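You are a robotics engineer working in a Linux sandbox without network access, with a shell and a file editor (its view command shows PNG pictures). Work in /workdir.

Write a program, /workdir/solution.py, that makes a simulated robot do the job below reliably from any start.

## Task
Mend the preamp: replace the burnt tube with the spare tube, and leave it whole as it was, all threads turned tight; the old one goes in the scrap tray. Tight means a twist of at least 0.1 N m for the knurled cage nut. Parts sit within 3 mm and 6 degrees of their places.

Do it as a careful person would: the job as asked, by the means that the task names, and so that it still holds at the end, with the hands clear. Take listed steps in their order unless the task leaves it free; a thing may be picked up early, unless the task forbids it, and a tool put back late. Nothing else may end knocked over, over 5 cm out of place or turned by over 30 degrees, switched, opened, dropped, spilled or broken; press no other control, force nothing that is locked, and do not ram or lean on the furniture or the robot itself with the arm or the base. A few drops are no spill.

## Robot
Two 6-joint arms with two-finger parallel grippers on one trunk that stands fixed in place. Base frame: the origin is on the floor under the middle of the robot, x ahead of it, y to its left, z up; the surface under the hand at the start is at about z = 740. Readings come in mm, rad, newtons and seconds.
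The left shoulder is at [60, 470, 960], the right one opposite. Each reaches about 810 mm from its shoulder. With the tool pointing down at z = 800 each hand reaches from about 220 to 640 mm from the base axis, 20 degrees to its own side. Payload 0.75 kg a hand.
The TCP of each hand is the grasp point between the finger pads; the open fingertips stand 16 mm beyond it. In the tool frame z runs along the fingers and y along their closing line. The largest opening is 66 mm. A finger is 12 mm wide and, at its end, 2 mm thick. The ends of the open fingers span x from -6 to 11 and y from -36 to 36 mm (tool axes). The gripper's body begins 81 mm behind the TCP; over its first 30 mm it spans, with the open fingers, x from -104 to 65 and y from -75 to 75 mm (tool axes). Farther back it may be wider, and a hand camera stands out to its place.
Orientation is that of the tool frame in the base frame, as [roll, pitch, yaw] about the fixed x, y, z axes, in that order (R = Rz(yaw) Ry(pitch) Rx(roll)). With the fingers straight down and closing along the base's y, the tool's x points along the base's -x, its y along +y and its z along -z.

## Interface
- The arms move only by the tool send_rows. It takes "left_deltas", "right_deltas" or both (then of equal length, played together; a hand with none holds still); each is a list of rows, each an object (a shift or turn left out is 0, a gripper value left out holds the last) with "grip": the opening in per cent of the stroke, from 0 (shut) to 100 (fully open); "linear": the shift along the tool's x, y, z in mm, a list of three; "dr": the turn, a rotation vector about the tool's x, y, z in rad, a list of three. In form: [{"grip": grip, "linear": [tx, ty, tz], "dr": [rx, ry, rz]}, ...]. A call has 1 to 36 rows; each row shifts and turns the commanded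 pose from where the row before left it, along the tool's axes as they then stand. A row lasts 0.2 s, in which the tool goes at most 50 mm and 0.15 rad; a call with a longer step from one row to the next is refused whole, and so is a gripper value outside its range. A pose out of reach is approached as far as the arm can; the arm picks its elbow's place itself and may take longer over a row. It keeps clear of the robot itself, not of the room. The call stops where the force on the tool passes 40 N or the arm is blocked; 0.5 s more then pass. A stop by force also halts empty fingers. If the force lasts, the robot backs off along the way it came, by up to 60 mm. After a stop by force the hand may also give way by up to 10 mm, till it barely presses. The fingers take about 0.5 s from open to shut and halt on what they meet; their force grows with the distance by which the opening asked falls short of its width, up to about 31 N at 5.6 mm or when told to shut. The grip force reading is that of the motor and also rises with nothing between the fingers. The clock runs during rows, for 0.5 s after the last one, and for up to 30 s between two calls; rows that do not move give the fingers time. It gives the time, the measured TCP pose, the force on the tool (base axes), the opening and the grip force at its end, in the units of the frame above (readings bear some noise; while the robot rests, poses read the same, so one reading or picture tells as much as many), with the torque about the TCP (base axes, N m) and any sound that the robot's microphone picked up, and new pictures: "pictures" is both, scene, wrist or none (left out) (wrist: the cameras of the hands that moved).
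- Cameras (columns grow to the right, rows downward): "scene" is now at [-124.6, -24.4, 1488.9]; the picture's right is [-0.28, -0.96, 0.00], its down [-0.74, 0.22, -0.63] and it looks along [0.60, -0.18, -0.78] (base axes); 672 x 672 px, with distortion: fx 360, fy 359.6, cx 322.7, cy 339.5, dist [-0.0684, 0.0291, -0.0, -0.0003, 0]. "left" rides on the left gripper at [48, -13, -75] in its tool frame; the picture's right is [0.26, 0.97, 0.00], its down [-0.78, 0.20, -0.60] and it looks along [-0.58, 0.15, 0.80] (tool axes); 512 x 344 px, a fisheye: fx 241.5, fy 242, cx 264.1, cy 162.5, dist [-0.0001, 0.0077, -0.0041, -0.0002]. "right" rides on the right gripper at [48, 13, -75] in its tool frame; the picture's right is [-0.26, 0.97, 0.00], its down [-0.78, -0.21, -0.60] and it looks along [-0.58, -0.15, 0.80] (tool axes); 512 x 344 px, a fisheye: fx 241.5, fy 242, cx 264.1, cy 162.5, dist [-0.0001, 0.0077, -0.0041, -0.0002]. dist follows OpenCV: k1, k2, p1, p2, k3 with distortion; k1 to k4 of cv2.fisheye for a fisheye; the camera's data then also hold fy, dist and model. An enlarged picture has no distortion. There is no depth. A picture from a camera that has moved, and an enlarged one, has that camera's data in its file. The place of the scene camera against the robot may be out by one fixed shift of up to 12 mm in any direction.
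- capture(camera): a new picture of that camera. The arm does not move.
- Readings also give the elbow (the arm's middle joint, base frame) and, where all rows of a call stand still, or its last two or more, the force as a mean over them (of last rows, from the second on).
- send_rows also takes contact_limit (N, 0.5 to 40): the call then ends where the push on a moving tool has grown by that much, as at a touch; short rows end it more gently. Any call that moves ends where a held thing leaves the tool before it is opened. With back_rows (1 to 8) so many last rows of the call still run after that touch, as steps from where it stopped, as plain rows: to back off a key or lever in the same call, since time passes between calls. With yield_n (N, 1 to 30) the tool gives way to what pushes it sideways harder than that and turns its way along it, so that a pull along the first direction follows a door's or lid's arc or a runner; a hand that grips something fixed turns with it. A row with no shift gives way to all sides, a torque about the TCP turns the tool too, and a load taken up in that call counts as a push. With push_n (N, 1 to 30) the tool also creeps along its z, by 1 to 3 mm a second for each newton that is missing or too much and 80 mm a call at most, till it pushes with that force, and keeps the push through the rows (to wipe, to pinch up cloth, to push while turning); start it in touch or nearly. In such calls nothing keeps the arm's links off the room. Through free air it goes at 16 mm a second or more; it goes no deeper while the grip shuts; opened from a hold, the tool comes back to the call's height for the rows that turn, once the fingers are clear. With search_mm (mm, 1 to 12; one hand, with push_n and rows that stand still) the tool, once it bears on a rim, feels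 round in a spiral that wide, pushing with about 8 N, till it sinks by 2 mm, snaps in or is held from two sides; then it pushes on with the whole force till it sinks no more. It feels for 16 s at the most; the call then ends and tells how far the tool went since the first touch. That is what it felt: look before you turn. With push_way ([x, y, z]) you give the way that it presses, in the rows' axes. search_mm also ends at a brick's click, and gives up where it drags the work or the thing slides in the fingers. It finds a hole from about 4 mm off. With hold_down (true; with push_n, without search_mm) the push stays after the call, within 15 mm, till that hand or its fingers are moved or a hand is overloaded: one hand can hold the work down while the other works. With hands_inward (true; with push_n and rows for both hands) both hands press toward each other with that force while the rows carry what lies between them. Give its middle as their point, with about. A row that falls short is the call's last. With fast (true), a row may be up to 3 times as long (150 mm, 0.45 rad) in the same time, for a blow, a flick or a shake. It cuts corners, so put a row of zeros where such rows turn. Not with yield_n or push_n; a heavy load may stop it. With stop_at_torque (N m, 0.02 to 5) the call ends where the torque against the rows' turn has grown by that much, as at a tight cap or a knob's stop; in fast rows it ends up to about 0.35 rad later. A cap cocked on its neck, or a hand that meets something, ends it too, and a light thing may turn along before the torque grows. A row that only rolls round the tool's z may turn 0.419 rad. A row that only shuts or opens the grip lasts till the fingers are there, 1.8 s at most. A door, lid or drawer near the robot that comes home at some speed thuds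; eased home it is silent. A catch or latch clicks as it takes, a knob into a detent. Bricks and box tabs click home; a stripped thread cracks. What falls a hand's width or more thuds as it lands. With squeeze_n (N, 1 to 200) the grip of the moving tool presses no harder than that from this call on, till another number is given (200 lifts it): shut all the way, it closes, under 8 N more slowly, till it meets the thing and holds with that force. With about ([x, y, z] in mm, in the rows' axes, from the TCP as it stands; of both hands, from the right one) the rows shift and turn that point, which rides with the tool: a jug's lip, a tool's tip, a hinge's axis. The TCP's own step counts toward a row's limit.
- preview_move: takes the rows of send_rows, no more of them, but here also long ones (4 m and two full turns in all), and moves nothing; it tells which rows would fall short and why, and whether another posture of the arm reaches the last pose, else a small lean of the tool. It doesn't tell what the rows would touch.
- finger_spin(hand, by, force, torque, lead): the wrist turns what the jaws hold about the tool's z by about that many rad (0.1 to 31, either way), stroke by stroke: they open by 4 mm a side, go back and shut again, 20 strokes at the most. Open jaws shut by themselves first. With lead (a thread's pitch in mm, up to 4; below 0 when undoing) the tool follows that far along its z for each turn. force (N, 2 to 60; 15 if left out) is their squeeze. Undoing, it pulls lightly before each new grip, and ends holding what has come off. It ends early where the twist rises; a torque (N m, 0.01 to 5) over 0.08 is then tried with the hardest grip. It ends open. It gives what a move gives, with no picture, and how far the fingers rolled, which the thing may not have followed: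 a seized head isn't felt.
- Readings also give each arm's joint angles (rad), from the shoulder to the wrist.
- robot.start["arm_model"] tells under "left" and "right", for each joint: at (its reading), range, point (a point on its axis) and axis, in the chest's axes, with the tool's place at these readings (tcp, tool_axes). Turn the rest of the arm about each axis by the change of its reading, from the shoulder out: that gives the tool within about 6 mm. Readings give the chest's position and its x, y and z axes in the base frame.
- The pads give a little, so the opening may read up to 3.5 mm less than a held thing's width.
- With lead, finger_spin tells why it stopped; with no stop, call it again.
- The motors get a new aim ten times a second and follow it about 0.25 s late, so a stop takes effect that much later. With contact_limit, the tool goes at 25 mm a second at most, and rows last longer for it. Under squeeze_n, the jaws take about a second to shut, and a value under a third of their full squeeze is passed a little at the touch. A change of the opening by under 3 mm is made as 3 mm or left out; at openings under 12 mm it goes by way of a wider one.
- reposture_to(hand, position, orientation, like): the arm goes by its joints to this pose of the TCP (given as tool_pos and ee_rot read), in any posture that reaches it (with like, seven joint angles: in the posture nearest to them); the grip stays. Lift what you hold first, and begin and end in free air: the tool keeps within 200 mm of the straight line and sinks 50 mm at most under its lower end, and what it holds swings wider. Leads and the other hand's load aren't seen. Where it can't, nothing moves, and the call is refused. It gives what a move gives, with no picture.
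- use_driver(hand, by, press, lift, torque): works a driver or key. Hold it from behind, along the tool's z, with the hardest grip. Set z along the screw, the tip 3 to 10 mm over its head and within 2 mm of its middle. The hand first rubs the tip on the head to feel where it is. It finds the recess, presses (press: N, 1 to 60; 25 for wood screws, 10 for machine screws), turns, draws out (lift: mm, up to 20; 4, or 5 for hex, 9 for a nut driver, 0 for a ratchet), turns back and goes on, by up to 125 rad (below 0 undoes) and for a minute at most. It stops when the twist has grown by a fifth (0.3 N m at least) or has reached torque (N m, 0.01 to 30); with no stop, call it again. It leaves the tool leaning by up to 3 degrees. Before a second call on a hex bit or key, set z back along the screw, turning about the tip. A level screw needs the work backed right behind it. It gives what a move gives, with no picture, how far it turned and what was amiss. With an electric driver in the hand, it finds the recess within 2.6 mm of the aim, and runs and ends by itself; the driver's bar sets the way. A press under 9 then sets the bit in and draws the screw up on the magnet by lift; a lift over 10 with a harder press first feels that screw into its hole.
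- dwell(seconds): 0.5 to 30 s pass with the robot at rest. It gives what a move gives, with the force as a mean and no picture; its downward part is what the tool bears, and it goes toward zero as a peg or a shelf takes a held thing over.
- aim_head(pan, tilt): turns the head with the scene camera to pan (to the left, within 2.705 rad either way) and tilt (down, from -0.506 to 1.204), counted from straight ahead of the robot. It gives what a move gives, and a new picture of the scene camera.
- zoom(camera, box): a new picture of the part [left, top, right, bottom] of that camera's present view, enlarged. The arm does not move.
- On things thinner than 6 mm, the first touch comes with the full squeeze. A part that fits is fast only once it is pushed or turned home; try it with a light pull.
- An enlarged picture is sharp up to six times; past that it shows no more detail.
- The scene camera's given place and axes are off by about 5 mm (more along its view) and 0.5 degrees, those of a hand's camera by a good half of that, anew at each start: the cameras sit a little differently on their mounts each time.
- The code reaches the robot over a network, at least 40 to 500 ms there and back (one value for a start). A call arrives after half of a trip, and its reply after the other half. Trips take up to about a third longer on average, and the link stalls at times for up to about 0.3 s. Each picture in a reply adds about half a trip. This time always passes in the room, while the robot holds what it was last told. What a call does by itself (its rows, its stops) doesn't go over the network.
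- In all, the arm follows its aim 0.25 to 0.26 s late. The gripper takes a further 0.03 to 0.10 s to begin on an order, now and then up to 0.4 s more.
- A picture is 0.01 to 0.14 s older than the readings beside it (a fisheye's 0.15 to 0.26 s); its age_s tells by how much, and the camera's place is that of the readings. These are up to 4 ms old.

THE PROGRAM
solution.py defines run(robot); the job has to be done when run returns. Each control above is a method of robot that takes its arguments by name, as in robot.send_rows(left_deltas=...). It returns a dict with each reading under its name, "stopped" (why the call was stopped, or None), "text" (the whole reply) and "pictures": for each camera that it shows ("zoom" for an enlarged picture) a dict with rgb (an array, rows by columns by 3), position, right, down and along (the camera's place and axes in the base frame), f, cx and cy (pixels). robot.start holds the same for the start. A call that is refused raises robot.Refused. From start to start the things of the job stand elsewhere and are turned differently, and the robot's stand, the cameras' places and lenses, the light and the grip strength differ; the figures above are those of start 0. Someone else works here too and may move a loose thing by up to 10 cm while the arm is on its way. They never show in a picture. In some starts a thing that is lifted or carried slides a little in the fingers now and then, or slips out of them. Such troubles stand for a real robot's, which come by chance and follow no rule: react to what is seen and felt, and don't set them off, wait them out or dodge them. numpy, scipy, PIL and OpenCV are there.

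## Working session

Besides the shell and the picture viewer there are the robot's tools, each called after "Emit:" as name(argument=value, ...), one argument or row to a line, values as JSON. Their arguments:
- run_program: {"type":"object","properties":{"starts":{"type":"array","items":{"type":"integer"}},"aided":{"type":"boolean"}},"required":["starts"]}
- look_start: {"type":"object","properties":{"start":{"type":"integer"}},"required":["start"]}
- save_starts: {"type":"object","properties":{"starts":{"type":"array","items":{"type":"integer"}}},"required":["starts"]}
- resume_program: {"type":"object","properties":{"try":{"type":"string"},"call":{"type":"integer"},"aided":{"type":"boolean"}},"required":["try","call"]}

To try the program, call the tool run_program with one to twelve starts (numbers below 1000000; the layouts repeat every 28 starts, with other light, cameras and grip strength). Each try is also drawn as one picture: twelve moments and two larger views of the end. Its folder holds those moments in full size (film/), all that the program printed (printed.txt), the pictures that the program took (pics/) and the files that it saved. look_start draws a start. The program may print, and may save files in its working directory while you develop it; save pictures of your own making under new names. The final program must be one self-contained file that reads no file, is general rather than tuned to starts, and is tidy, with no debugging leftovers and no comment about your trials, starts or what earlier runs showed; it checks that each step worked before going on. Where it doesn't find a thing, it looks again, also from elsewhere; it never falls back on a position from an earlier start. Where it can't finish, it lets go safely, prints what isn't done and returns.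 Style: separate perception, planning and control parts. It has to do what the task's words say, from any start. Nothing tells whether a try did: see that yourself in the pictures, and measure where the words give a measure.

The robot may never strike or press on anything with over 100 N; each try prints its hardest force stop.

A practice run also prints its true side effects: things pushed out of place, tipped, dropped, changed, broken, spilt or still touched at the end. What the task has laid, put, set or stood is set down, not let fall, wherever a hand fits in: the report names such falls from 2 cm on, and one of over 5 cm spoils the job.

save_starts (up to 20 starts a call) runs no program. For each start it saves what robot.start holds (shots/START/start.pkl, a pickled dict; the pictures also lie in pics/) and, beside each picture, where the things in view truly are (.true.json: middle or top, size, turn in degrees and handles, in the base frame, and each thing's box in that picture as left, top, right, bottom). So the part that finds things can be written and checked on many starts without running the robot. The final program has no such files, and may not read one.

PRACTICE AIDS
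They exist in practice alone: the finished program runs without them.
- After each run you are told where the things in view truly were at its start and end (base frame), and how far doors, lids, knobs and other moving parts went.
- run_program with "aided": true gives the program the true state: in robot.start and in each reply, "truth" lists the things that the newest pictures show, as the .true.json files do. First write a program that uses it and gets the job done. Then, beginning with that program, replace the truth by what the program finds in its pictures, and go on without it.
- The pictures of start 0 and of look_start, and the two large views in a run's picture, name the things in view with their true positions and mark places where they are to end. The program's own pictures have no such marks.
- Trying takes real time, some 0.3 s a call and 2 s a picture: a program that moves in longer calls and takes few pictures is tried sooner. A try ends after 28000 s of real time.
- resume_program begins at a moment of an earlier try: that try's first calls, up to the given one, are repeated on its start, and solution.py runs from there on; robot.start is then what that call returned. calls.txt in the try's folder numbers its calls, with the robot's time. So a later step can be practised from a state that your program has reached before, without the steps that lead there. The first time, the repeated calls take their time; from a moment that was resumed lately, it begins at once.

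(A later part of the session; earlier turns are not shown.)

View /workdir/pics/m.png

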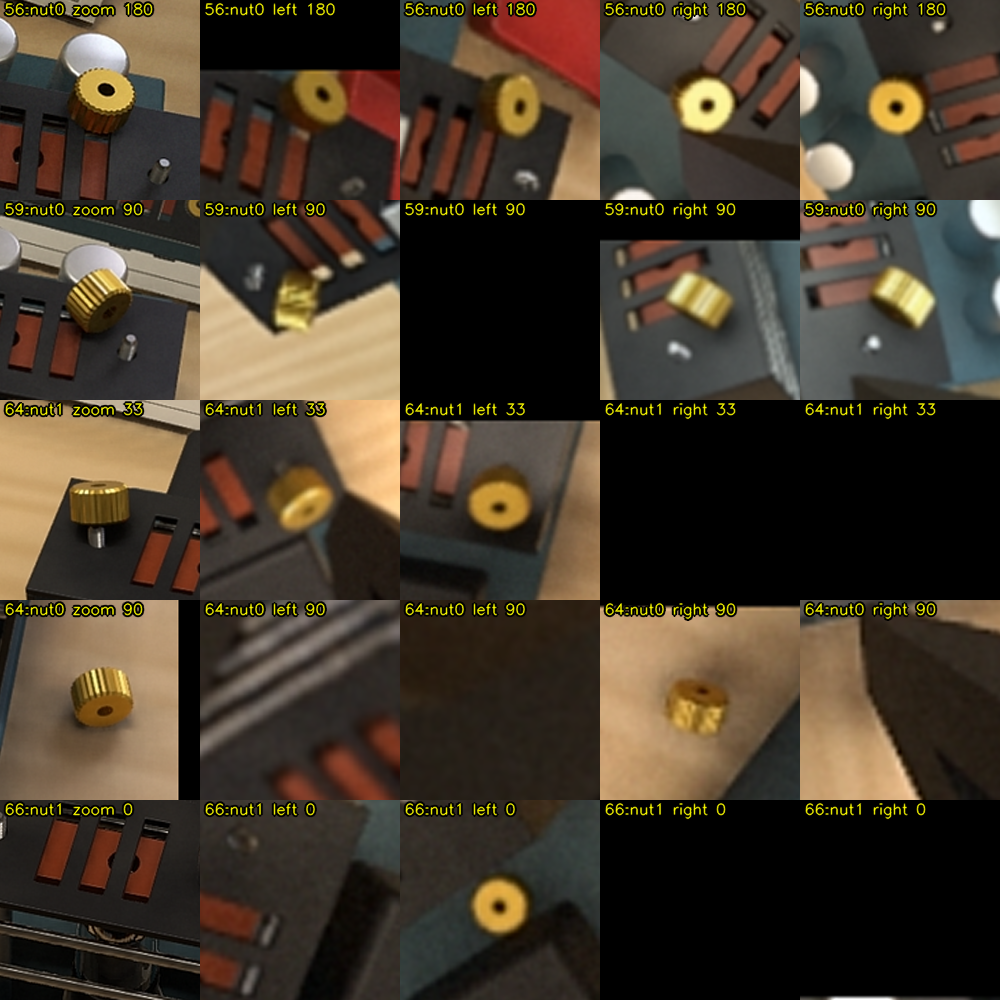

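```bash
cd /workdir && wc -l src/*.py && cat devrun.py && cat collect.py
```

```text
   107 src/a_geom.py
   381 src/ba_vision.py
   211 src/bb_parts.py
   169 src/bc_find.py
   161 src/c_kin.py
   277 src/cc_plan.py
   358 src/d_hand.py
   205 src/e_bench.py
   409 src/f_job.py
   131 src/g_job.py
  2409 total
import dev
from dev import *
import time, traceback
class Logged:
    def __init__(s,r):
        s._r=r; s.start=r.start; s.Refused=r.Refused; s.n=0; s.truth={}; s.t=r.start.get('time',0); s.note(r.start)
    def note(s,r):
        seen={}
        for t in r.get('truth',[]):
            if 'centre' in t: seen.setdefault(t['name'],[]).append(t)
        s.truth.update(seen); s.fresh=set(seen) if 'truth' in r else getattr(s,'fresh',set())
    def __getattr__(s,name):
        def f(**kw):
            t0=time.time(); r=getattr(s._r,name)(**kw); s.n+=1
            open('timing.txt','a').write(f"{s.n} {name} {time.time()-t0:.2f} {r.get('time',0)} {t0:.2f}\n")
            s.note(r)
            if 'time' in r: s.t=r['time']
            extra=[l for l in r['text'].split('\n') if not l.startswith(('left_','right_','chest','head','time','left joints','right joints')) and 'times;' not in l and 'stops so far' not in l and l!='taken' and l!=r['stopped']]
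            if extra or r['stopped']: print(f'   #{s.n} {name}:',r['stopped'],extra)
            return r
        return f
ROBOT=[None]; WIDE=[]
def fmt(tw): return f"{tw[:3].round(1)} {np.degrees(tw[3:]).round(1)}"
NAMES={'cage':'tube cage','preamp':'tube preamp','right nut':'knurled cage nut','left nut':'knurled cage nut','tube':'burnt tube','leaflet':'preamp leaflet'}
OFF=[np.zeros(3)]
def versus(thing):
    """estimate minus truth (less the world offset)"""
    r=ROBOT[0]; name=NAMES.get(thing.name,thing.name); ts=r.truth.get(name)
    if not ts or thing.place is None or name not in r.fresh: return ''
    m=thing.middle-OFF[0]; t=min(ts,key=lambda t:norm(m-t['centre']))
    tilt=np.degrees(np.arccos(np.clip(thing.frame[2,2],-1,1)))
    yaw=np.degrees(yaw_of(thing.spot if isinstance(thing,Tube) and tilt>60 else thing.frame))
    return f"[{thing.name}: est-true {(m-t['centre']).round(1)} tilt {tilt:.1f}/{t['tilt']} yaw {yaw:.1f}/{t['yaw']} true {t['centre']}]"
def instrument():
    fe=dev.fit_edges
    def fit(view,bodies,others,pivot,spread,*a,**k):
        f=fe(view,bodies,others,pivot,spread,*a,**k); n=ROBOT[0].n; who=sys._getframe(1).f_code.co_name
        if who=='fitted' and sys._getframe(1).f_locals['slide']==7:
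            WIDE.append(f)
            if len(WIDE)==18: b=max(WIDE,key=lambda f:f.merit); print(f'      wide n={b.count} s={b.support:.2f} {fmt(b.twist)}'); WIDE.clear()
            return f
        print(f'   fit#{n} {who} n={f.count} s={f.support:.2f} {fmt(f.twist)}')
        try:
            im=overlay(view,[(s,f.motion@fr) for s,fr in bodies],others,scale=1.5 if view.fisheye else 1)
            cv2.imwrite(f'fit{n:03}.jpg',label(im,f'{n} {who} {f.support:.2f}')[:,:,::-1])
            v=copy.copy(view); v.tones=None; pickle.dump((v,bodies,others,pivot,spread),open(f'fit{n:03}.pkl','wb'))
        except Exception as e: print('overlay',e)
        return f
    dev.fit_edges=fit
    def wrapm(cls,name,show):
        if not hasattr(cls,name): return
        g=getattr(cls,name)
        def h(*a,**k):
            r=g(*a,**k); t=show(r,*a,**k)
            if t is not None: print(f'  #{ROBOT[0].n} t{ROBOT[0].t:.0f} {name} {t}')
            return r
        setattr(cls,name,h)
    def pre(r,b):
        t=ROBOT[0].truth.get('burnt tube')
        if r and t and not OFF[0].any(): OFF[0]=np.r_[b.preamp.frame[:2,3]-t[0]['centre'][:2],0]
        return f"{r} {b.preamp.frame[:3,3] if r else ''} yaw {np.degrees(yaw_of(b.preamp.frame)) if r else 0:.2f} offset {OFF[0]} fix {fmt(twist_between(b.wide.frame,b.scene_fix@b.wide.frame))}"
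    wrapm(Bench,'find_preamp',pre)
    wrapm(Bench,'find_leaflet',lambda r,b: versus(b.leaflet))
    wrapm(Bench,'search',lambda r,b,t,*a,**k: f'{t.name} {r} {versus(t)}')
    wrapm(Bench,'find_on_seat',lambda r,b,t: f'{t.name} {t.known} {versus(t)}')
    wrapm(Bench,'locate',lambda r,b,h,t,*a,**k: f'{r} {versus(t)}')
    wrapm(Bench,'measure_hold',lambda r,b,h,*a,**k: f'{r} open {h.opening} {versus(h.held)}')
    wrapm(Bench,'measure_seat',lambda r,b,h,p: f'{None if r is None else fmt(r)} {versus(p)}')
    wrapm(Arm,'settle',lambda r,*a,**k: fmt(r))
    wrapm(Arm,'press',lambda r,h,f,*a,**k: f'{f} -> {r:.1f} open {h.opening} F {h.force}')
    wrapm(Arm,'feel_in',lambda r,h: f'open {h.opening} pos {h.position}')
    wrapm(Arm,'roll',lambda r,h,a,*b,**k: f'{a:.2f} -> {h.wrist:.2f} open {h.opening} T {h.torque@h.frame[:3,2]:.2f} pos {h.position}')
    wrapm(Arm,'glide',lambda r,h,*g,**k: f'{r} miss {fmt(h.miss(h.within_reach(g[-1])))} F {h.force}')
    wrapm(Worker,'go',lambda r,w,h,g,*a,**k: f'{h.side} {g[:3,3].round()} miss {fmt(h.miss(h.within_reach(g)))} q {h.joints}')
    def sp(c,th):
        if c is None: return 'NONE'
        def d(f):
            t=f@c.grasp; q=c.hand.model.postures(t[None])[0]
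            return f"{t[:3,3].round()} lean {np.degrees(np.arccos(min(1,-t[2,2]))):.0f} az {np.degrees(np.arctan2(-t[1,2],-t[0,2])):.0f} cam{'up' if t[2,0]>0 else 'dn'} e{q[2]:.1f} r{q[3]:.1f}"
        return f"{th.name} {c.hand.side[0]} {c.cost:.1f}: {d(th.frame@c.turn)} -> {d(c.goal)}"
    wrapm(dev,'plan_carry',lambda r,h,th,*a,**k: sp(r,th))
    wrapm(Arm,'wind',lambda r,h,a: f'{h.wrist:.2f} T {r:.3f} open {h.opening} sq {h.squeeze} pos {h.position}')
    wrapm(Worker,'press_home',lambda r,w,h,p: f'{r} {fmt(twist_between(w.bench.preamp.frame@p,h.held.frame))}')
    wrapm(Worker,'swing_in',lambda r,w,h,p: f'{r} {h.position}')
    wrapm(Worker,'clasp',lambda r,w,h,t: f'open {h.opening} sq {h.squeeze} {versus(t)}')
    wrapm(dev,'mottle',lambda r,*a: f'{r:.2f}')
    def stepwrap(name):
        g=getattr(Job,name)
        def h(w,*a):
            print('=====',name,*[x.name for x in a]); checkpoint(w,f'{ROBOT[0].n:03}')
            return g(w,*a)
        setattr(Job,name,h)
    for name in ('orient','remove','scrap','fit','fasten','recover','leave'): stepwrap(name)
def checkpoint(w,tag):
    link=w.link; r=link.robot; rep=link.reply; link.robot=None; link.reply=None
    pickle.dump((r.n,w,OFF[0]),open(f'ck_{tag}.pkl','wb')); link.robot=r; link.reply=rep
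    print('CHECKPOINT',tag,'call',r.n,'t',r.t)
def begin(robot,path=None):
    robot=ROBOT[0]=Logged(robot); instrument()
    if isinstance(path,(list,tuple)):
        now=np.array([np.array(robot.start[s+'_joint angles'],float)[JOINTS] for s in ('left','right')])
        path=min(path,key=lambda p:norm(np.array([h.joints for h in pickle.load(open('/workdir/runs/'+p,'rb'))[1].hands])-now)); print('RESUMED',path)
    if path is None: return robot,getattr(dev,'Job',Worker)(robot)
    robot.n,w,OFF[0]=pickle.load(open('/workdir/runs/'+path,'rb')); w.link.robot=robot; w.link.reply=robot.start; w.link.moving=True
    w.__class__=getattr(dev,'Job',Worker)
    return robot,w
def go(robot,ck=None,body=None):
    out=sys.stdout; sys.stdout=open('log.txt','w',buffering=1)
    try:
        robot,w=begin(robot,ck)
        if body: body(robot,w)
        else: w.work(); w.leave()
    except BaseException:
        traceback.print_exc(file=sys.stdout); print('CRASH',traceback.format_exc()[-600:],file=out)
    sys.stdout.close(); sys.stdout=out
    print(*[l[24:90] for l in open('log.txt').read().split('\n') if l.startswith('Setback')][:6],sep='\n')
    print('LEFT',len(w.steps_left()))
def tshow(*names):
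    for n in names:
        for t in ROBOT[0].truth.get(n,[]): print('   truth',n,t['centre'],t['yaw'],t['tilt'],t['foot_top_z'],'' if n in ROBOT[0].fresh else 'OLD')
from devrun import *
import devrun
def stations(w):
    P=w.bench.preamp.frame; out=[]
    for side,p in ((0,(-50,40)),(0,(60,110)),(1,(60,-110)),(1,(-50,-40))):
        s=lookout([w.hands[side]],carry(P,(*p,30)),w.bench.obstacles())
        if s: out.append(s)
    return out
def strip(v):
    v=copy.copy(v); v.tones=None; return v
def collect(robot,w,part,tag):
    b=w.bench; views=[]
    w.withdraw()
    views.append(('wide',strip(b.scene_view()),b.arms()))
    name=NAMES.get(part.name,part.name); truth={}
    def note():
        if name in robot.fresh: truth['t']=robot.truth[name]
    note()
    views.append(('zoom',strip(b.scene_view(b.preamp.corners)),b.arms())); note()
    for hand,p in stations(w):
        hand.grip(STROKE); w.travel(hand,p); v=hand.view(); note()
        views.append((hand.side,strip(v),[hand.fingers(3)]))
    w.withdraw()
    link=w.link; r=link.robot; rep=link.reply; link.robot=None; link.reply=None
    pickle.dump((w,part,views,truth.get('t'),OFF[0]),open(f'drop_{tag}.pkl','wb')); link.robot=r; link.reply=rep
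    P=b.preamp.frame
    if not truth: print('DROP',tag,'unseen'); return None
    ts=[dict(t,local=carry(inv(P),np.array(t['centre'])+OFF[0])) for t in truth['t']]
    print('DROP',tag,[(t['local'].round().tolist(),t['yaw'],t['tilt']) for t in ts]); return ts
def drop(w,hand,part,height,rng):
    up=part.seat[2,3]+TABLE+height-part.frame[2,3]
    hand.glide(shifted(hand.frame,Z*up),pace=8)
    hand.held=None; part.lose(); hand.grip(part.width+rng.uniform(4,7),rest=3)
def lift(w,part,rng):
    rise=part.rise; part.rise=rng.uniform(28,45)
    plan=plan_carry(w.hands,part,w.parking(part) if not isinstance(part,Tube) else tray_places(w.bench.tray),w.bench.obstacles(part))
    w.take(part,plan); h=part.rise; part.rise=rise; drop(w,plan.hand,part,h,rng)
def body(robot,w):
    b=w.bench; rng=np.random.default_rng(int(abs(robot.start['left_tool_pos'][0])*1000)); w.orient()
    for k,nut in enumerate(b.nuts):
        w.unscrew(nut); drop(w,nut.bearer,nut,rng.uniform(36,50),rng); collect(robot,w,nut,f'nut{k}')
    def back(part,ts,lim=14):
        if ts is None: return False
        d=ts[0]['local']-carry(part.seat,(part.extent.low+part.extent.high)/2)
        if norm(d[:2])<5 and abs(d[2])<lim and ts[0]['tilt']<8:
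            part.bearer,part.place=b.preamp,shifted(part.seat,Z*max(0,d[2])); return True
    lift(w,b.cage,rng)
    if not back(b.cage,collect(robot,w,b.cage,'cage')): return
    b.preamp.doubt=3; w.remove(b.cage)
    lift(w,b.bar,rng); ts=collect(robot,w,b.bar,'bar')
    if back(b.bar,ts): b.preamp.doubt=3; w.remove(b.bar)
    elif ts is None or ts[0]['local'][2]>75: return
    b.preamp.doubt=3
    lift(w,b.tubes[1],rng); collect(robot,w,b.tubes[1],'tube')
```

```bash
cd /workdir && cat src/a_geom.py src/ba_vision.py
```

```text
import itertools

import cv2
import numpy as np
from scipy.optimize import least_squares
from scipy.spatial import ConvexHull
from scipy.spatial.transform import Rotation


class Setback(Exception):
    """A step did not work."""


# ======================================================================
# Geometry helpers (mm, rad; poses are 4x4 matrices)
# ======================================================================

X, Y, Z = np.eye(3)
DEG = np.pi / 180
DOWN = np.diag([-1.0, 1.0, -1.0])


def rot(vector):
    return Rotation.from_rotvec(np.array(vector, float)).as_matrix()


def rotvec(matrix):
    return Rotation.from_matrix(matrix).as_rotvec()


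def pose(position=(0, 0, 0), rotation=np.eye(3)):
    result = np.eye(4)
    result[:3, :3] = rotation
    result[:3, 3] = position
    return result


def inv(frame):
    return pose(-frame[:3, :3].T @ frame[:3, 3], frame[:3, :3].T)


def carry(frame, points):
    return np.asarray(points, float) @ frame[:3, :3].T + frame[:3, 3]


def shifted(frame, shift):
    return pose(shift) @ frame


def twist_pose(twist, pivot):
    """The motion that turns by twist[3:] about pivot and shifts by twist[:3]."""
    turn = rot(twist[3:])
    return pose(pivot - turn @ pivot + twist[:3], turn)


def motions_about(pivot, shifts, turns):
    """twist_pose for many shifts and turns at once."""
    motions = np.tile(np.eye(4), (len(turns), 1, 1))
    motions[:, :3, :3] = Rotation.from_rotvec(turns).as_matrix()
    motions[:, :3, 3] = pivot - motions[:, :3, :3] @ pivot + shifts
    return motions


def twist_between(start, end):
    return np.r_[end[:3, 3] - start[:3, 3], rotvec(end[:3, :3] @ start[:3, :3].T)]


def unit(vectors):
    vectors = np.asarray(vectors, float)
    return vectors / (np.linalg.norm(vectors, axis=-1, keepdims=True) + 1e-12)


def norm(vector):
    return float(np.linalg.norm(vector))


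def wrap(angle, period=2 * np.pi):
    return (angle + period / 2) % period - period / 2


def ramp(values, zero, one):
    return np.clip((values - zero) / (one - zero), 0, 1)


def lattice(xs, ys, zs, spacing):
    """Points that fill a box, its faces included; each extent is a pair of limits or one number."""
    lines = [np.linspace(np.min(extent), np.max(extent), int(np.ceil(np.ptp(extent) / spacing)) + 1)
             for extent in (xs, ys, zs)]
    return np.stack(np.meshgrid(*lines, indexing="ij"), -1).reshape(-1, 3)


def angles(count):
    return np.linspace(-np.pi, np.pi, count, endpoint=False)


def yaw_of(frame):
    return float(np.arctan2(frame[1, 0], frame[0, 0]))


def flat(position, yaw):
    return pose(position, rot(Z * yaw))


def upright(position, yaw, pitch=0.0):
    """A tool pose that points down, turned by yaw and then leaned by pitch about its closing line."""
    return pose(position, rot(Z * yaw) @ DOWN @ rot(Y * pitch))


# ======================================================================
# Perception: cameras, solid models and edge fitting
# ======================================================================


class View:
    """One picture with its lens and its pose in the base frame."""

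    def __init__(self, picture, finest=np.inf):
        """finest is the longest focal length (pixels) that is of use; a finer picture is scaled down to it."""
        scale = min(1.0, finest / picture["f"])
        self.rgb = cv2.resize(np.asarray(picture["rgb"]), None, fx=scale, fy=scale, interpolation=cv2.INTER_AREA)
        self.height, self.width = self.rgb.shape[:2]
        axes = np.array([picture["right"], picture["down"], picture["along"]], float).T
        self.frame = pose(picture["position"], Rotation.from_matrix(axes).as_matrix())
        self.focal = scale * np.array([picture["f"], picture.get("fy", picture["f"])])
        self.centre = scale * (np.array([picture["cx"], picture["cy"]]) + 0.5) - 0.5
        self.fisheye = picture.get("model") == "fisheye"
        self.dist = np.zeros(5)
        given = np.asarray(picture.get("dist", []), float)
        self.dist[:len(given)] = given
        self.tones = cv2.GaussianBlur(np.sqrt(self.rgb.astype(np.float32) / 255), (0, 0), 0.7)

    @property
    def eye(self):
        return self.frame[:3, 3]

    def _gain(self, square):
        k = self.dist
        if self.fisheye:
            return 1 + square * (k[0] + square * (k[1] + square * (k[2] + square * k[3])))
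        return 1 + square * (k[0] + square * (k[1] + square * k[4]))

    def _skew(self, plane):
        x, y = plane[..., 0], plane[..., 1]
        p, q = self.dist[2:4]
        square = x * x + y * y
        return np.stack([2 * p * x * y + q * (square + 2 * x * x),
                         2 * q * x * y + p * (square + 2 * y * y)], -1)

    def project(self, points):
        local = carry(inv(self.frame), points)
        if self.fisheye:
            radius = np.linalg.norm(local[..., :2], axis=-1, keepdims=True) + 1e-9
            angle = np.minimum(np.arctan2(radius, local[..., 2:]), 1.7)
            plane = local[..., :2] / radius * angle * self._gain(angle ** 2)
        else:
            plane = np.clip(local[..., :2] / np.maximum(local[..., 2:], 1e-3), -4, 4)
            plane = plane * self._gain((plane ** 2).sum(-1, keepdims=True)) + self._skew(plane)
        return plane * self.focal + self.centre

    def rays(self, pixels):
        seen = (np.asarray(pixels, float) - self.centre) / self.focal
        plane = seen
        for _ in range(6):
            skew = 0 if self.fisheye else self._skew(plane)
            plane = (seen - skew) / self._gain((plane ** 2).sum(-1, keepdims=True))
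        if self.fisheye:
            angle = np.linalg.norm(plane, axis=-1, keepdims=True) + 1e-9
            local = np.concatenate([plane / angle * np.sin(angle), np.cos(angle)], -1)
        else:
            local = unit(np.concatenate([plane, np.ones_like(plane[..., :1])], -1))
        return local @ self.frame[:3, :3].T

    def on_level(self, pixels, height):
        rays = self.rays(pixels)
        return self.eye + rays * (height - self.eye[2]) / rays[..., 2:]

    def shows(self, pixels, margin=4):
        pixels = np.asarray(pixels)
        inside = ((pixels > margin) & (pixels < np.array([self.width, self.height]) - 1 - margin)).all(-1)
        if self.fisheye:
            inside &= np.linalg.norm(pixels - [self.width / 2, self.height / 2], axis=-1) < 0.48 * self.width
        return inside

    def box_round(self, points, margin, least):
        """A square of the picture, for enlarging, that holds the points; None where it would be too large."""
        pixels = self.project(points)
        low, high = pixels.min(0), pixels.max(0)
        half = max((high - low).max() / 2 + margin, least / 2)
        if half > 0.4 * self.height:
            return None
        middle = np.clip((low + high) / 2, half, np.array([self.width, self.height]) - half)
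        return [int(edge) for edge in (*(middle - half), *(middle + half))]

    def sample(self, pixels, image=None):
        pixels = np.asarray(pixels, np.float32)
        return cv2.remap(self.tones if image is None else image, pixels[..., 0], pixels[..., 1],
                         cv2.INTER_LINEAR, borderMode=cv2.BORDER_REPLICATE)


def tone(red, green, blue):
    return np.sqrt(np.array([red, green, blue]) / 255)


UNKNOWN = np.full(3, np.nan)
SHINY = np.full(3, -1.0)


class Box:
    def __init__(self, xs, ys, zs, colour, fillet=0.0, weight=1.0):
        self.low, self.high = self.bounds = np.sort(np.array([xs, ys, zs], float)).T
        self.colour, self.fillet, self.weight = colour, fillet, weight

    def hit(self, eye, rays):
        first, second = (self.low - eye) / rays, (self.high - eye) / rays
        near, far = np.minimum(first, second).max(1), np.maximum(first, second).min(1)
        return np.where((near < far) & (near > 0), near, np.inf)

    def distance(self, points):
        return _outside(np.maximum(self.low - points, points - self.high))

    def edges(self, eye, spacing):
        low, high = self.low + self.fillet, self.high - self.fillet
        points, ways = [], []
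        for axis in range(3):
            count = int((high[axis] - low[axis] - 2) / spacing) + 1
            steps = low[axis] + (high[axis] - low[axis]) * (np.arange(count) + 1) / (count + 1)
            for first in (low, high):
                for second in (low, high):
                    line = np.empty((count, 3))
                    line[:, axis] = steps
                    line[:, axis - 1], line[:, axis - 2] = first[axis - 1], second[axis - 2]
                    points.append(line)
                    ways.append(np.tile(np.eye(3)[axis], (count, 1)))
        return _rounded(np.vstack(points), np.vstack(ways), eye, (low + high) / 2, self.fillet)


class Cylinder:
    """Upright in its part's frame."""

    def __init__(self, x, y, radius, zs, colour, fillet=0.0, weight=1.0):
        self.middle, self.radius, self.zs = np.array([x, y], float), radius, zs
        self.bounds = np.array([(x - radius, y - radius, zs[0]), (x + radius, y + radius, zs[1])])
        self.colour, self.fillet, self.weight = colour, fillet, weight

    def hit(self, eye, rays):
        offset = eye[:2] - self.middle
        a, b = (rays[:, :2] ** 2).sum(1) + 1e-12, rays[:, :2] @ offset
        square = b * b - a * (offset @ offset - self.radius ** 2)
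        root = np.sqrt(np.maximum(square, 0))
        first, second = (self.zs[0] - eye[2]) / rays[:, 2], (self.zs[1] - eye[2]) / rays[:, 2]
        near = np.maximum((-b - root) / a, np.minimum(first, second))
        far = np.minimum((-b + root) / a, np.maximum(first, second))
        return np.where((square > 0) & (near < far) & (near > 0), near, np.inf)

    def distance(self, points):
        radial = np.linalg.norm(points[..., :2] - self.middle, axis=-1) - self.radius
        return _outside(np.stack([radial, np.maximum(self.zs[0] - points[..., 2], points[..., 2] - self.zs[1])], -1))

    def edges(self, eye, spacing):
        radius, low, high = self.radius - self.fillet, self.zs[0] + self.fillet, self.zs[1] - self.fillet
        around = angles(max(10, int(8 * self.radius / spacing)))
        ring = np.c_[np.cos(around), np.sin(around), 0 * around]
        axis = np.r_[self.middle, 0]
        points = [axis + ring * radius + Z * level for level in (low, high)]
        ways = [np.cross(Z, ring)] * 2
        offset = eye[:2] - self.middle
        count = int((high - low) / spacing)
        if norm(offset) > 1.2 * self.radius and count:
            levels = low + (high - low) * (np.arange(count) + 0.5) / count
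            for sign in (-1, 1):
                angle = np.arctan2(offset[1], offset[0]) + sign * np.arccos(self.radius / norm(offset))
                points.append(axis + radius * np.array([np.cos(angle), np.sin(angle), 0]) + np.outer(levels, Z))
                ways.append(np.tile(Z, (count, 1)))
        return _rounded(np.vstack(points), np.vstack(ways), eye, axis + Z * (low + high) / 2, self.fillet)


class Dome:
    """A ball on its part's upright axis, of which the outline of the upper half shows."""

    fillet, weight = 0.0, 1.0

    def __init__(self, z, radius, colour):
        self.middle, self.radius, self.colour = Z * z, radius, colour

    def hit(self, eye, rays):
        along = rays @ (self.middle - eye)
        square = along ** 2 - norm(self.middle - eye) ** 2 + self.radius ** 2
        return np.where((square > 0) & (along > 0), along - np.sqrt(np.maximum(square, 0)), np.inf)

    def edges(self, eye, spacing):
        sight, sine = unit(eye - self.middle), self.radius / norm(eye - self.middle)
        around = Rotation.from_rotvec(np.outer(angles(int(7 * self.radius / spacing)), sight))
        outward = around.apply(unit(np.cross(sight, X + 0.3 * Y)))
        points = self.middle + self.radius * (sine * sight + np.sqrt(1 - sine ** 2) * outward)
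        upper = points[:, 2] > self.middle[2] - 4
        return points[upper], np.cross(sight, outward)[upper], outward[upper]


class Hull:
    """A convex body; the ridges, pairs of corner numbers, are the edges that may be fitted."""

    fillet = 0.0

    def __init__(self, corners, colour=UNKNOWN, ridges=()):
        self.corners, self.colour, self.ridges = np.array(corners, float), colour, ridges
        self.bounds, self.weight = self.corners, 1.0 if ridges else 0.0
        self.planes = np.unique(ConvexHull(self.corners).equations.round(6), axis=0)

    def hit(self, eye, rays):
        slope = rays @ self.planes[:, :3].T
        reach = -(self.planes[:, :3] @ eye + self.planes[:, 3]) / np.where(slope == 0, 1e-12, slope)
        near, far = np.where(slope < 0, reach, -np.inf).max(1), np.where(slope < 0, np.inf, reach).min(1)
        return np.where((near < far) & (far > 0), np.maximum(near, 0), np.inf)

    def distance(self, points):
        return (points @ self.planes[:, :3].T + self.planes[:, 3]).max(-1)

    def edges(self, eye, spacing):
        points, ways = [], []
        for ridge in self.ridges:
            start, end = self.corners[list(ridge)]
            count = int(norm(end - start) / spacing) + 1
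            points.append(start + np.outer((np.arange(count) + 1) / (count + 1), end - start))
            ways.append(np.tile(unit(end - start), (count, 1)))
        return _rounded(np.vstack(points), np.vstack(ways), eye, self.corners.mean(0), 0.0)


def _outside(excess):
    """The signed distance from a body, given by how far points exceed it along each of its axes."""
    return np.linalg.norm(np.maximum(excess, 0), axis=-1) + np.minimum(excess.max(-1), 0)


def _rounded(points, ways, eye, middle, fillet):
    """Edge points moved out to where a rounded edge shows its outline."""
    outward = unit(np.cross(ways, points - eye))
    outward *= np.sign(((points - middle) * outward).sum(1, keepdims=True) + 1e-9)
    return points + outward * fillet, ways, outward


def cast(eye, rays, scene):
    """Depth and nominal colour of what each ray meets; scene is a list of (solids, pose)."""
    depth, colour = np.full(len(rays), np.inf), np.tile(WOOD, (len(rays), 1))
    for solids, frame in scene:
        local_eye, local_rays = carry(inv(frame), eye), rays @ frame[:3, :3] + 1e-12
        for solid in solids:
            reach = solid.hit(local_eye, local_rays)
            nearer = reach < depth
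            depth[nearer], colour[nearer] = reach[nearer], solid.colour
    return depth, colour


def visible_edges(view, bodies, others):
    """Points, directions, expected colour steps (zero: any step) and weights of the bodies' visible edges."""
    found = []
    for solids, frame in bodies:
        eye = carry(inv(frame), view.eye)
        spacing = float(np.clip(6 * norm(eye) / view.focal[0], 1.5, 4.0))
        for solid in solids:
            if solid.weight:
                points, ways, outward = solid.edges(eye, spacing)
                found.append(np.c_[carry(frame, points), ways @ frame[:3, :3].T, outward @ frame[:3, :3].T,
                                   np.tile([solid.fillet, solid.weight], (len(points), 1))])
    found = np.vstack(found)
    found = found[view.shows(view.project(found[:, :3]))]
    points, ways, outward, fillet, weight = found[:, :3], found[:, 3:6], found[:, 6:9], found[:, 9], found[:, 10]
    distance = np.linalg.norm(points - view.eye, axis=1)
    aside = (np.maximum(1.3 * distance / view.focal[0], 0.3) + 0.5 * fillet)[:, None]
    scene = list(bodies) + list(others)
    inner_depth, inner = cast(view.eye, unit(points - outward * aside - view.eye), scene)
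    outer_depth, outer = cast(view.eye, unit(points + outward * aside - view.eye), scene)
    slack = 2 + 5 * aside[:, 0]
    keep = (np.abs(inner_depth - distance) < slack + 4) & (outer_depth > distance - slack)
    shiny = (inner[:, 0] < 0) & (outer[:, 0] >= 0)
    steps = np.where(shiny[:, None] | (outer[:, :1] < 0), 0, np.nan_to_num(outer - inner))
    keep &= shiny | (np.linalg.norm(steps, axis=1) > 0.12)
    keep &= np.abs((unit(points - view.eye) * ways).sum(1)) < 0.96
    return points[keep], outward[keep], ways[keep], steps[keep], weight[keep]


class Fit:
    """The motion about a pivot that brings a model onto the picture, and how well it lies there."""

    def __init__(self, twist, pivot, covariance, count, support):
        self.twist, self.motion, self.covariance = twist, twist_pose(twist, pivot), covariance
        self.count, self.support, self.merit = count, support, support * count ** 0.3

    def holds(self, support=0.5, count=12):
        return self.support >= support and self.count >= count


def agreement(change, steps):
    """How much of each change of colour goes the way of the expected step."""
    size = np.linalg.norm(change, axis=-1) + 1e-6
    along = np.where(steps.any(-1), np.maximum((change * unit(steps)).sum(-1), 0), 0.9 * size)
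    return along * (along / size) ** 2


def edge_responses(view, points, outward, ways, steps, reach):
    """For each edge point, how well the picture shows its colour step at offsets across the edge."""
    pixels = view.project(points)
    along = unit(view.project(points + 0.1 * ways) - pixels)
    across = along[:, ::-1] * [1, -1]
    across *= np.sign(((view.project(points + 0.1 * outward) - pixels) * across).sum(1, keepdims=True))
    offsets = np.arange(-reach - 1, reach + 1.25, 0.5)
    lines = pixels[:, None] + offsets[None, :, None] * across[:, None]
    profile = sum(view.sample(lines + side * along[:, None]) for side in (-1, 0, 1)) / 3
    change = profile[:, 4:] - profile[:, :-4]
    response = agreement(change, steps[:, None])
    return pixels, across, offsets[2:-2], response


def edge_peaks(offsets, response, count=3):
    """The strongest local maxima of each response: their offsets and strengths (0 to 1)."""
    before, here, after = response[:, :-2], response[:, 1:-1], response[:, 2:]
    height = np.where((here >= before) & (here > after), here, 0)
    place = offsets[1:-1] + 0.25 * (before - after) / np.minimum(before - 2 * here + after, -1e-9)
    best = np.argsort(-height, axis=1)[:, :count]
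    height, place = np.take_along_axis(height, best, 1), np.take_along_axis(place, best, 1)
    strength = height ** 2 / (height ** 2 + 0.04 ** 2) * height / (height[:, :1] + 1e-9) ** 0.5 / (height + 1e-9) ** 0.5
    return np.where(height > 0, place, 0), strength


def fit_edges(view, bodies, others, pivot, spread, reaches=(8, 5, 3), start=None):
    """Moves the bodies together till their edges lie on those of the picture.

    spread is the prior: standard deviations (or a covariance) of shift and turn about pivot.
    """
    spread = np.asarray(spread, float)
    covariance = spread if spread.ndim == 2 else np.diag(spread ** 2)
    prior = np.linalg.inv(covariance)
    twist = np.zeros(6) if start is None else np.r_[carry(start, pivot) - pivot, rotvec(start[:3, :3])]
    for reach in reaches:
        moved = [(solids, twist_pose(twist, pivot) @ frame) for solids, frame in bodies]
        points, outward, ways, steps, weight = visible_edges(view, moved, others)
        if len(points) < 6:
            return Fit(np.zeros(6), pivot, covariance, len(points), 0.0)
        pixels, across, offsets, response = edge_responses(view, points, outward, ways, steps, reach)
        place, strength = edge_peaks(offsets, response)
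        slope = np.stack([((view.project(points + 0.01 * axis) - pixels) * across).sum(1) * 100
                          for axis in np.eye(3)], 1)
        jacobian = np.c_[slope, np.cross(points - pivot - twist[:3], slope)]
        worth = 0.5 / (1 + len(points) / 120)
        step = np.zeros(6)
        for width in np.geomspace(0.6 * reach, max(0.7, 0.2 * reach), 8):
            miss = place - (jacobian @ step)[:, None]
            belief = strength * np.exp(-0.5 * (miss / width) ** 2)
            belief /= belief.sum(1, keepdims=True) + 0.15
            share = belief.sum(1)
            goal = (belief * place).sum(1) / (share + 1e-9)
            trust = worth * share * weight
            information = jacobian.T @ (jacobian * trust[:, None]) + prior
            step = np.linalg.solve(information, jacobian.T @ (trust * goal) - prior @ twist)
        twist = twist + step
    support = float(np.average((strength * (np.abs(miss) < 1.3)).max(1), weights=weight))
    return Fit(twist, pivot, np.linalg.inv(information), len(points), support)


def best_motion(view, bodies, others, motions, stride):
    """That one of many motions which lays the bodies' edges best on the picture, judged at a grain of stride pixels."""
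    points, outward, _, steps, weight = visible_edges(view, bodies, others)
    if len(points) < 6:
        return np.eye(4)
    chosen = slice(None, None, 1 + len(points) // 260)
    points, outward, steps, weight = points[chosen], outward[chosen], steps[chosen], weight[chosen]
    across = unit(view.project(points + 0.1 * outward) - view.project(points)) * stride
    soft, scores = cv2.GaussianBlur(view.tones, (0, 0), 0.5 * stride), []
    for batch in np.array_split(motions, 1 + len(motions) // 1000):
        pixels = view.project(points @ batch[:, :3, :3].transpose(0, 2, 1) + batch[:, None, :3, 3])
        response = agreement(view.sample(pixels + across, soft) - view.sample(pixels - across, soft), steps)
        scores.append((response ** 2 / (response ** 2 + 0.07 ** 2) * weight).sum(1))
    return motions[np.concatenate(scores).argmax()]


def search_picture(view, bodies, others, pivot, reach, rolls=(0.0,), stride=2.0):
    """The turn about the camera that lays the bodies best on the picture, within reach pixels."""
    sight = unit(pivot - view.eye)
    first = unit(np.cross(sight, view.frame[:3, 1]))
    aside = patch((-reach, reach), (-reach, reach), 0, stride) @ [first, np.cross(sight, first), sight] / view.focal[0]
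    return best_motion(view, bodies, others, np.vstack([motions_about(view.eye, 0, aside) @ twist_pose(
        np.r_[0, 0, 0, sight * roll], view.eye) for roll in rolls]), stride)


def search_level(view, bodies, others, pivot, reach, turn):
    """The level shift (within reach mm) and turn (within turn rad) that lay the bodies best on the picture."""
    step = max(1.2, reach / 12)
    shifts = patch((-reach, reach), (-reach, reach), 0, step)
    motions = [motions_about(pivot, shifts, np.tile(Z * yaw, (len(shifts), 1))) for yaw in lattice(0, 0, (-turn, turn), 0.045)[:, 2]]
    return best_motion(view, bodies, others, np.vstack(motions), max(1.5, 0.7 * step * view.focal[0] / norm(pivot - view.eye)))
```

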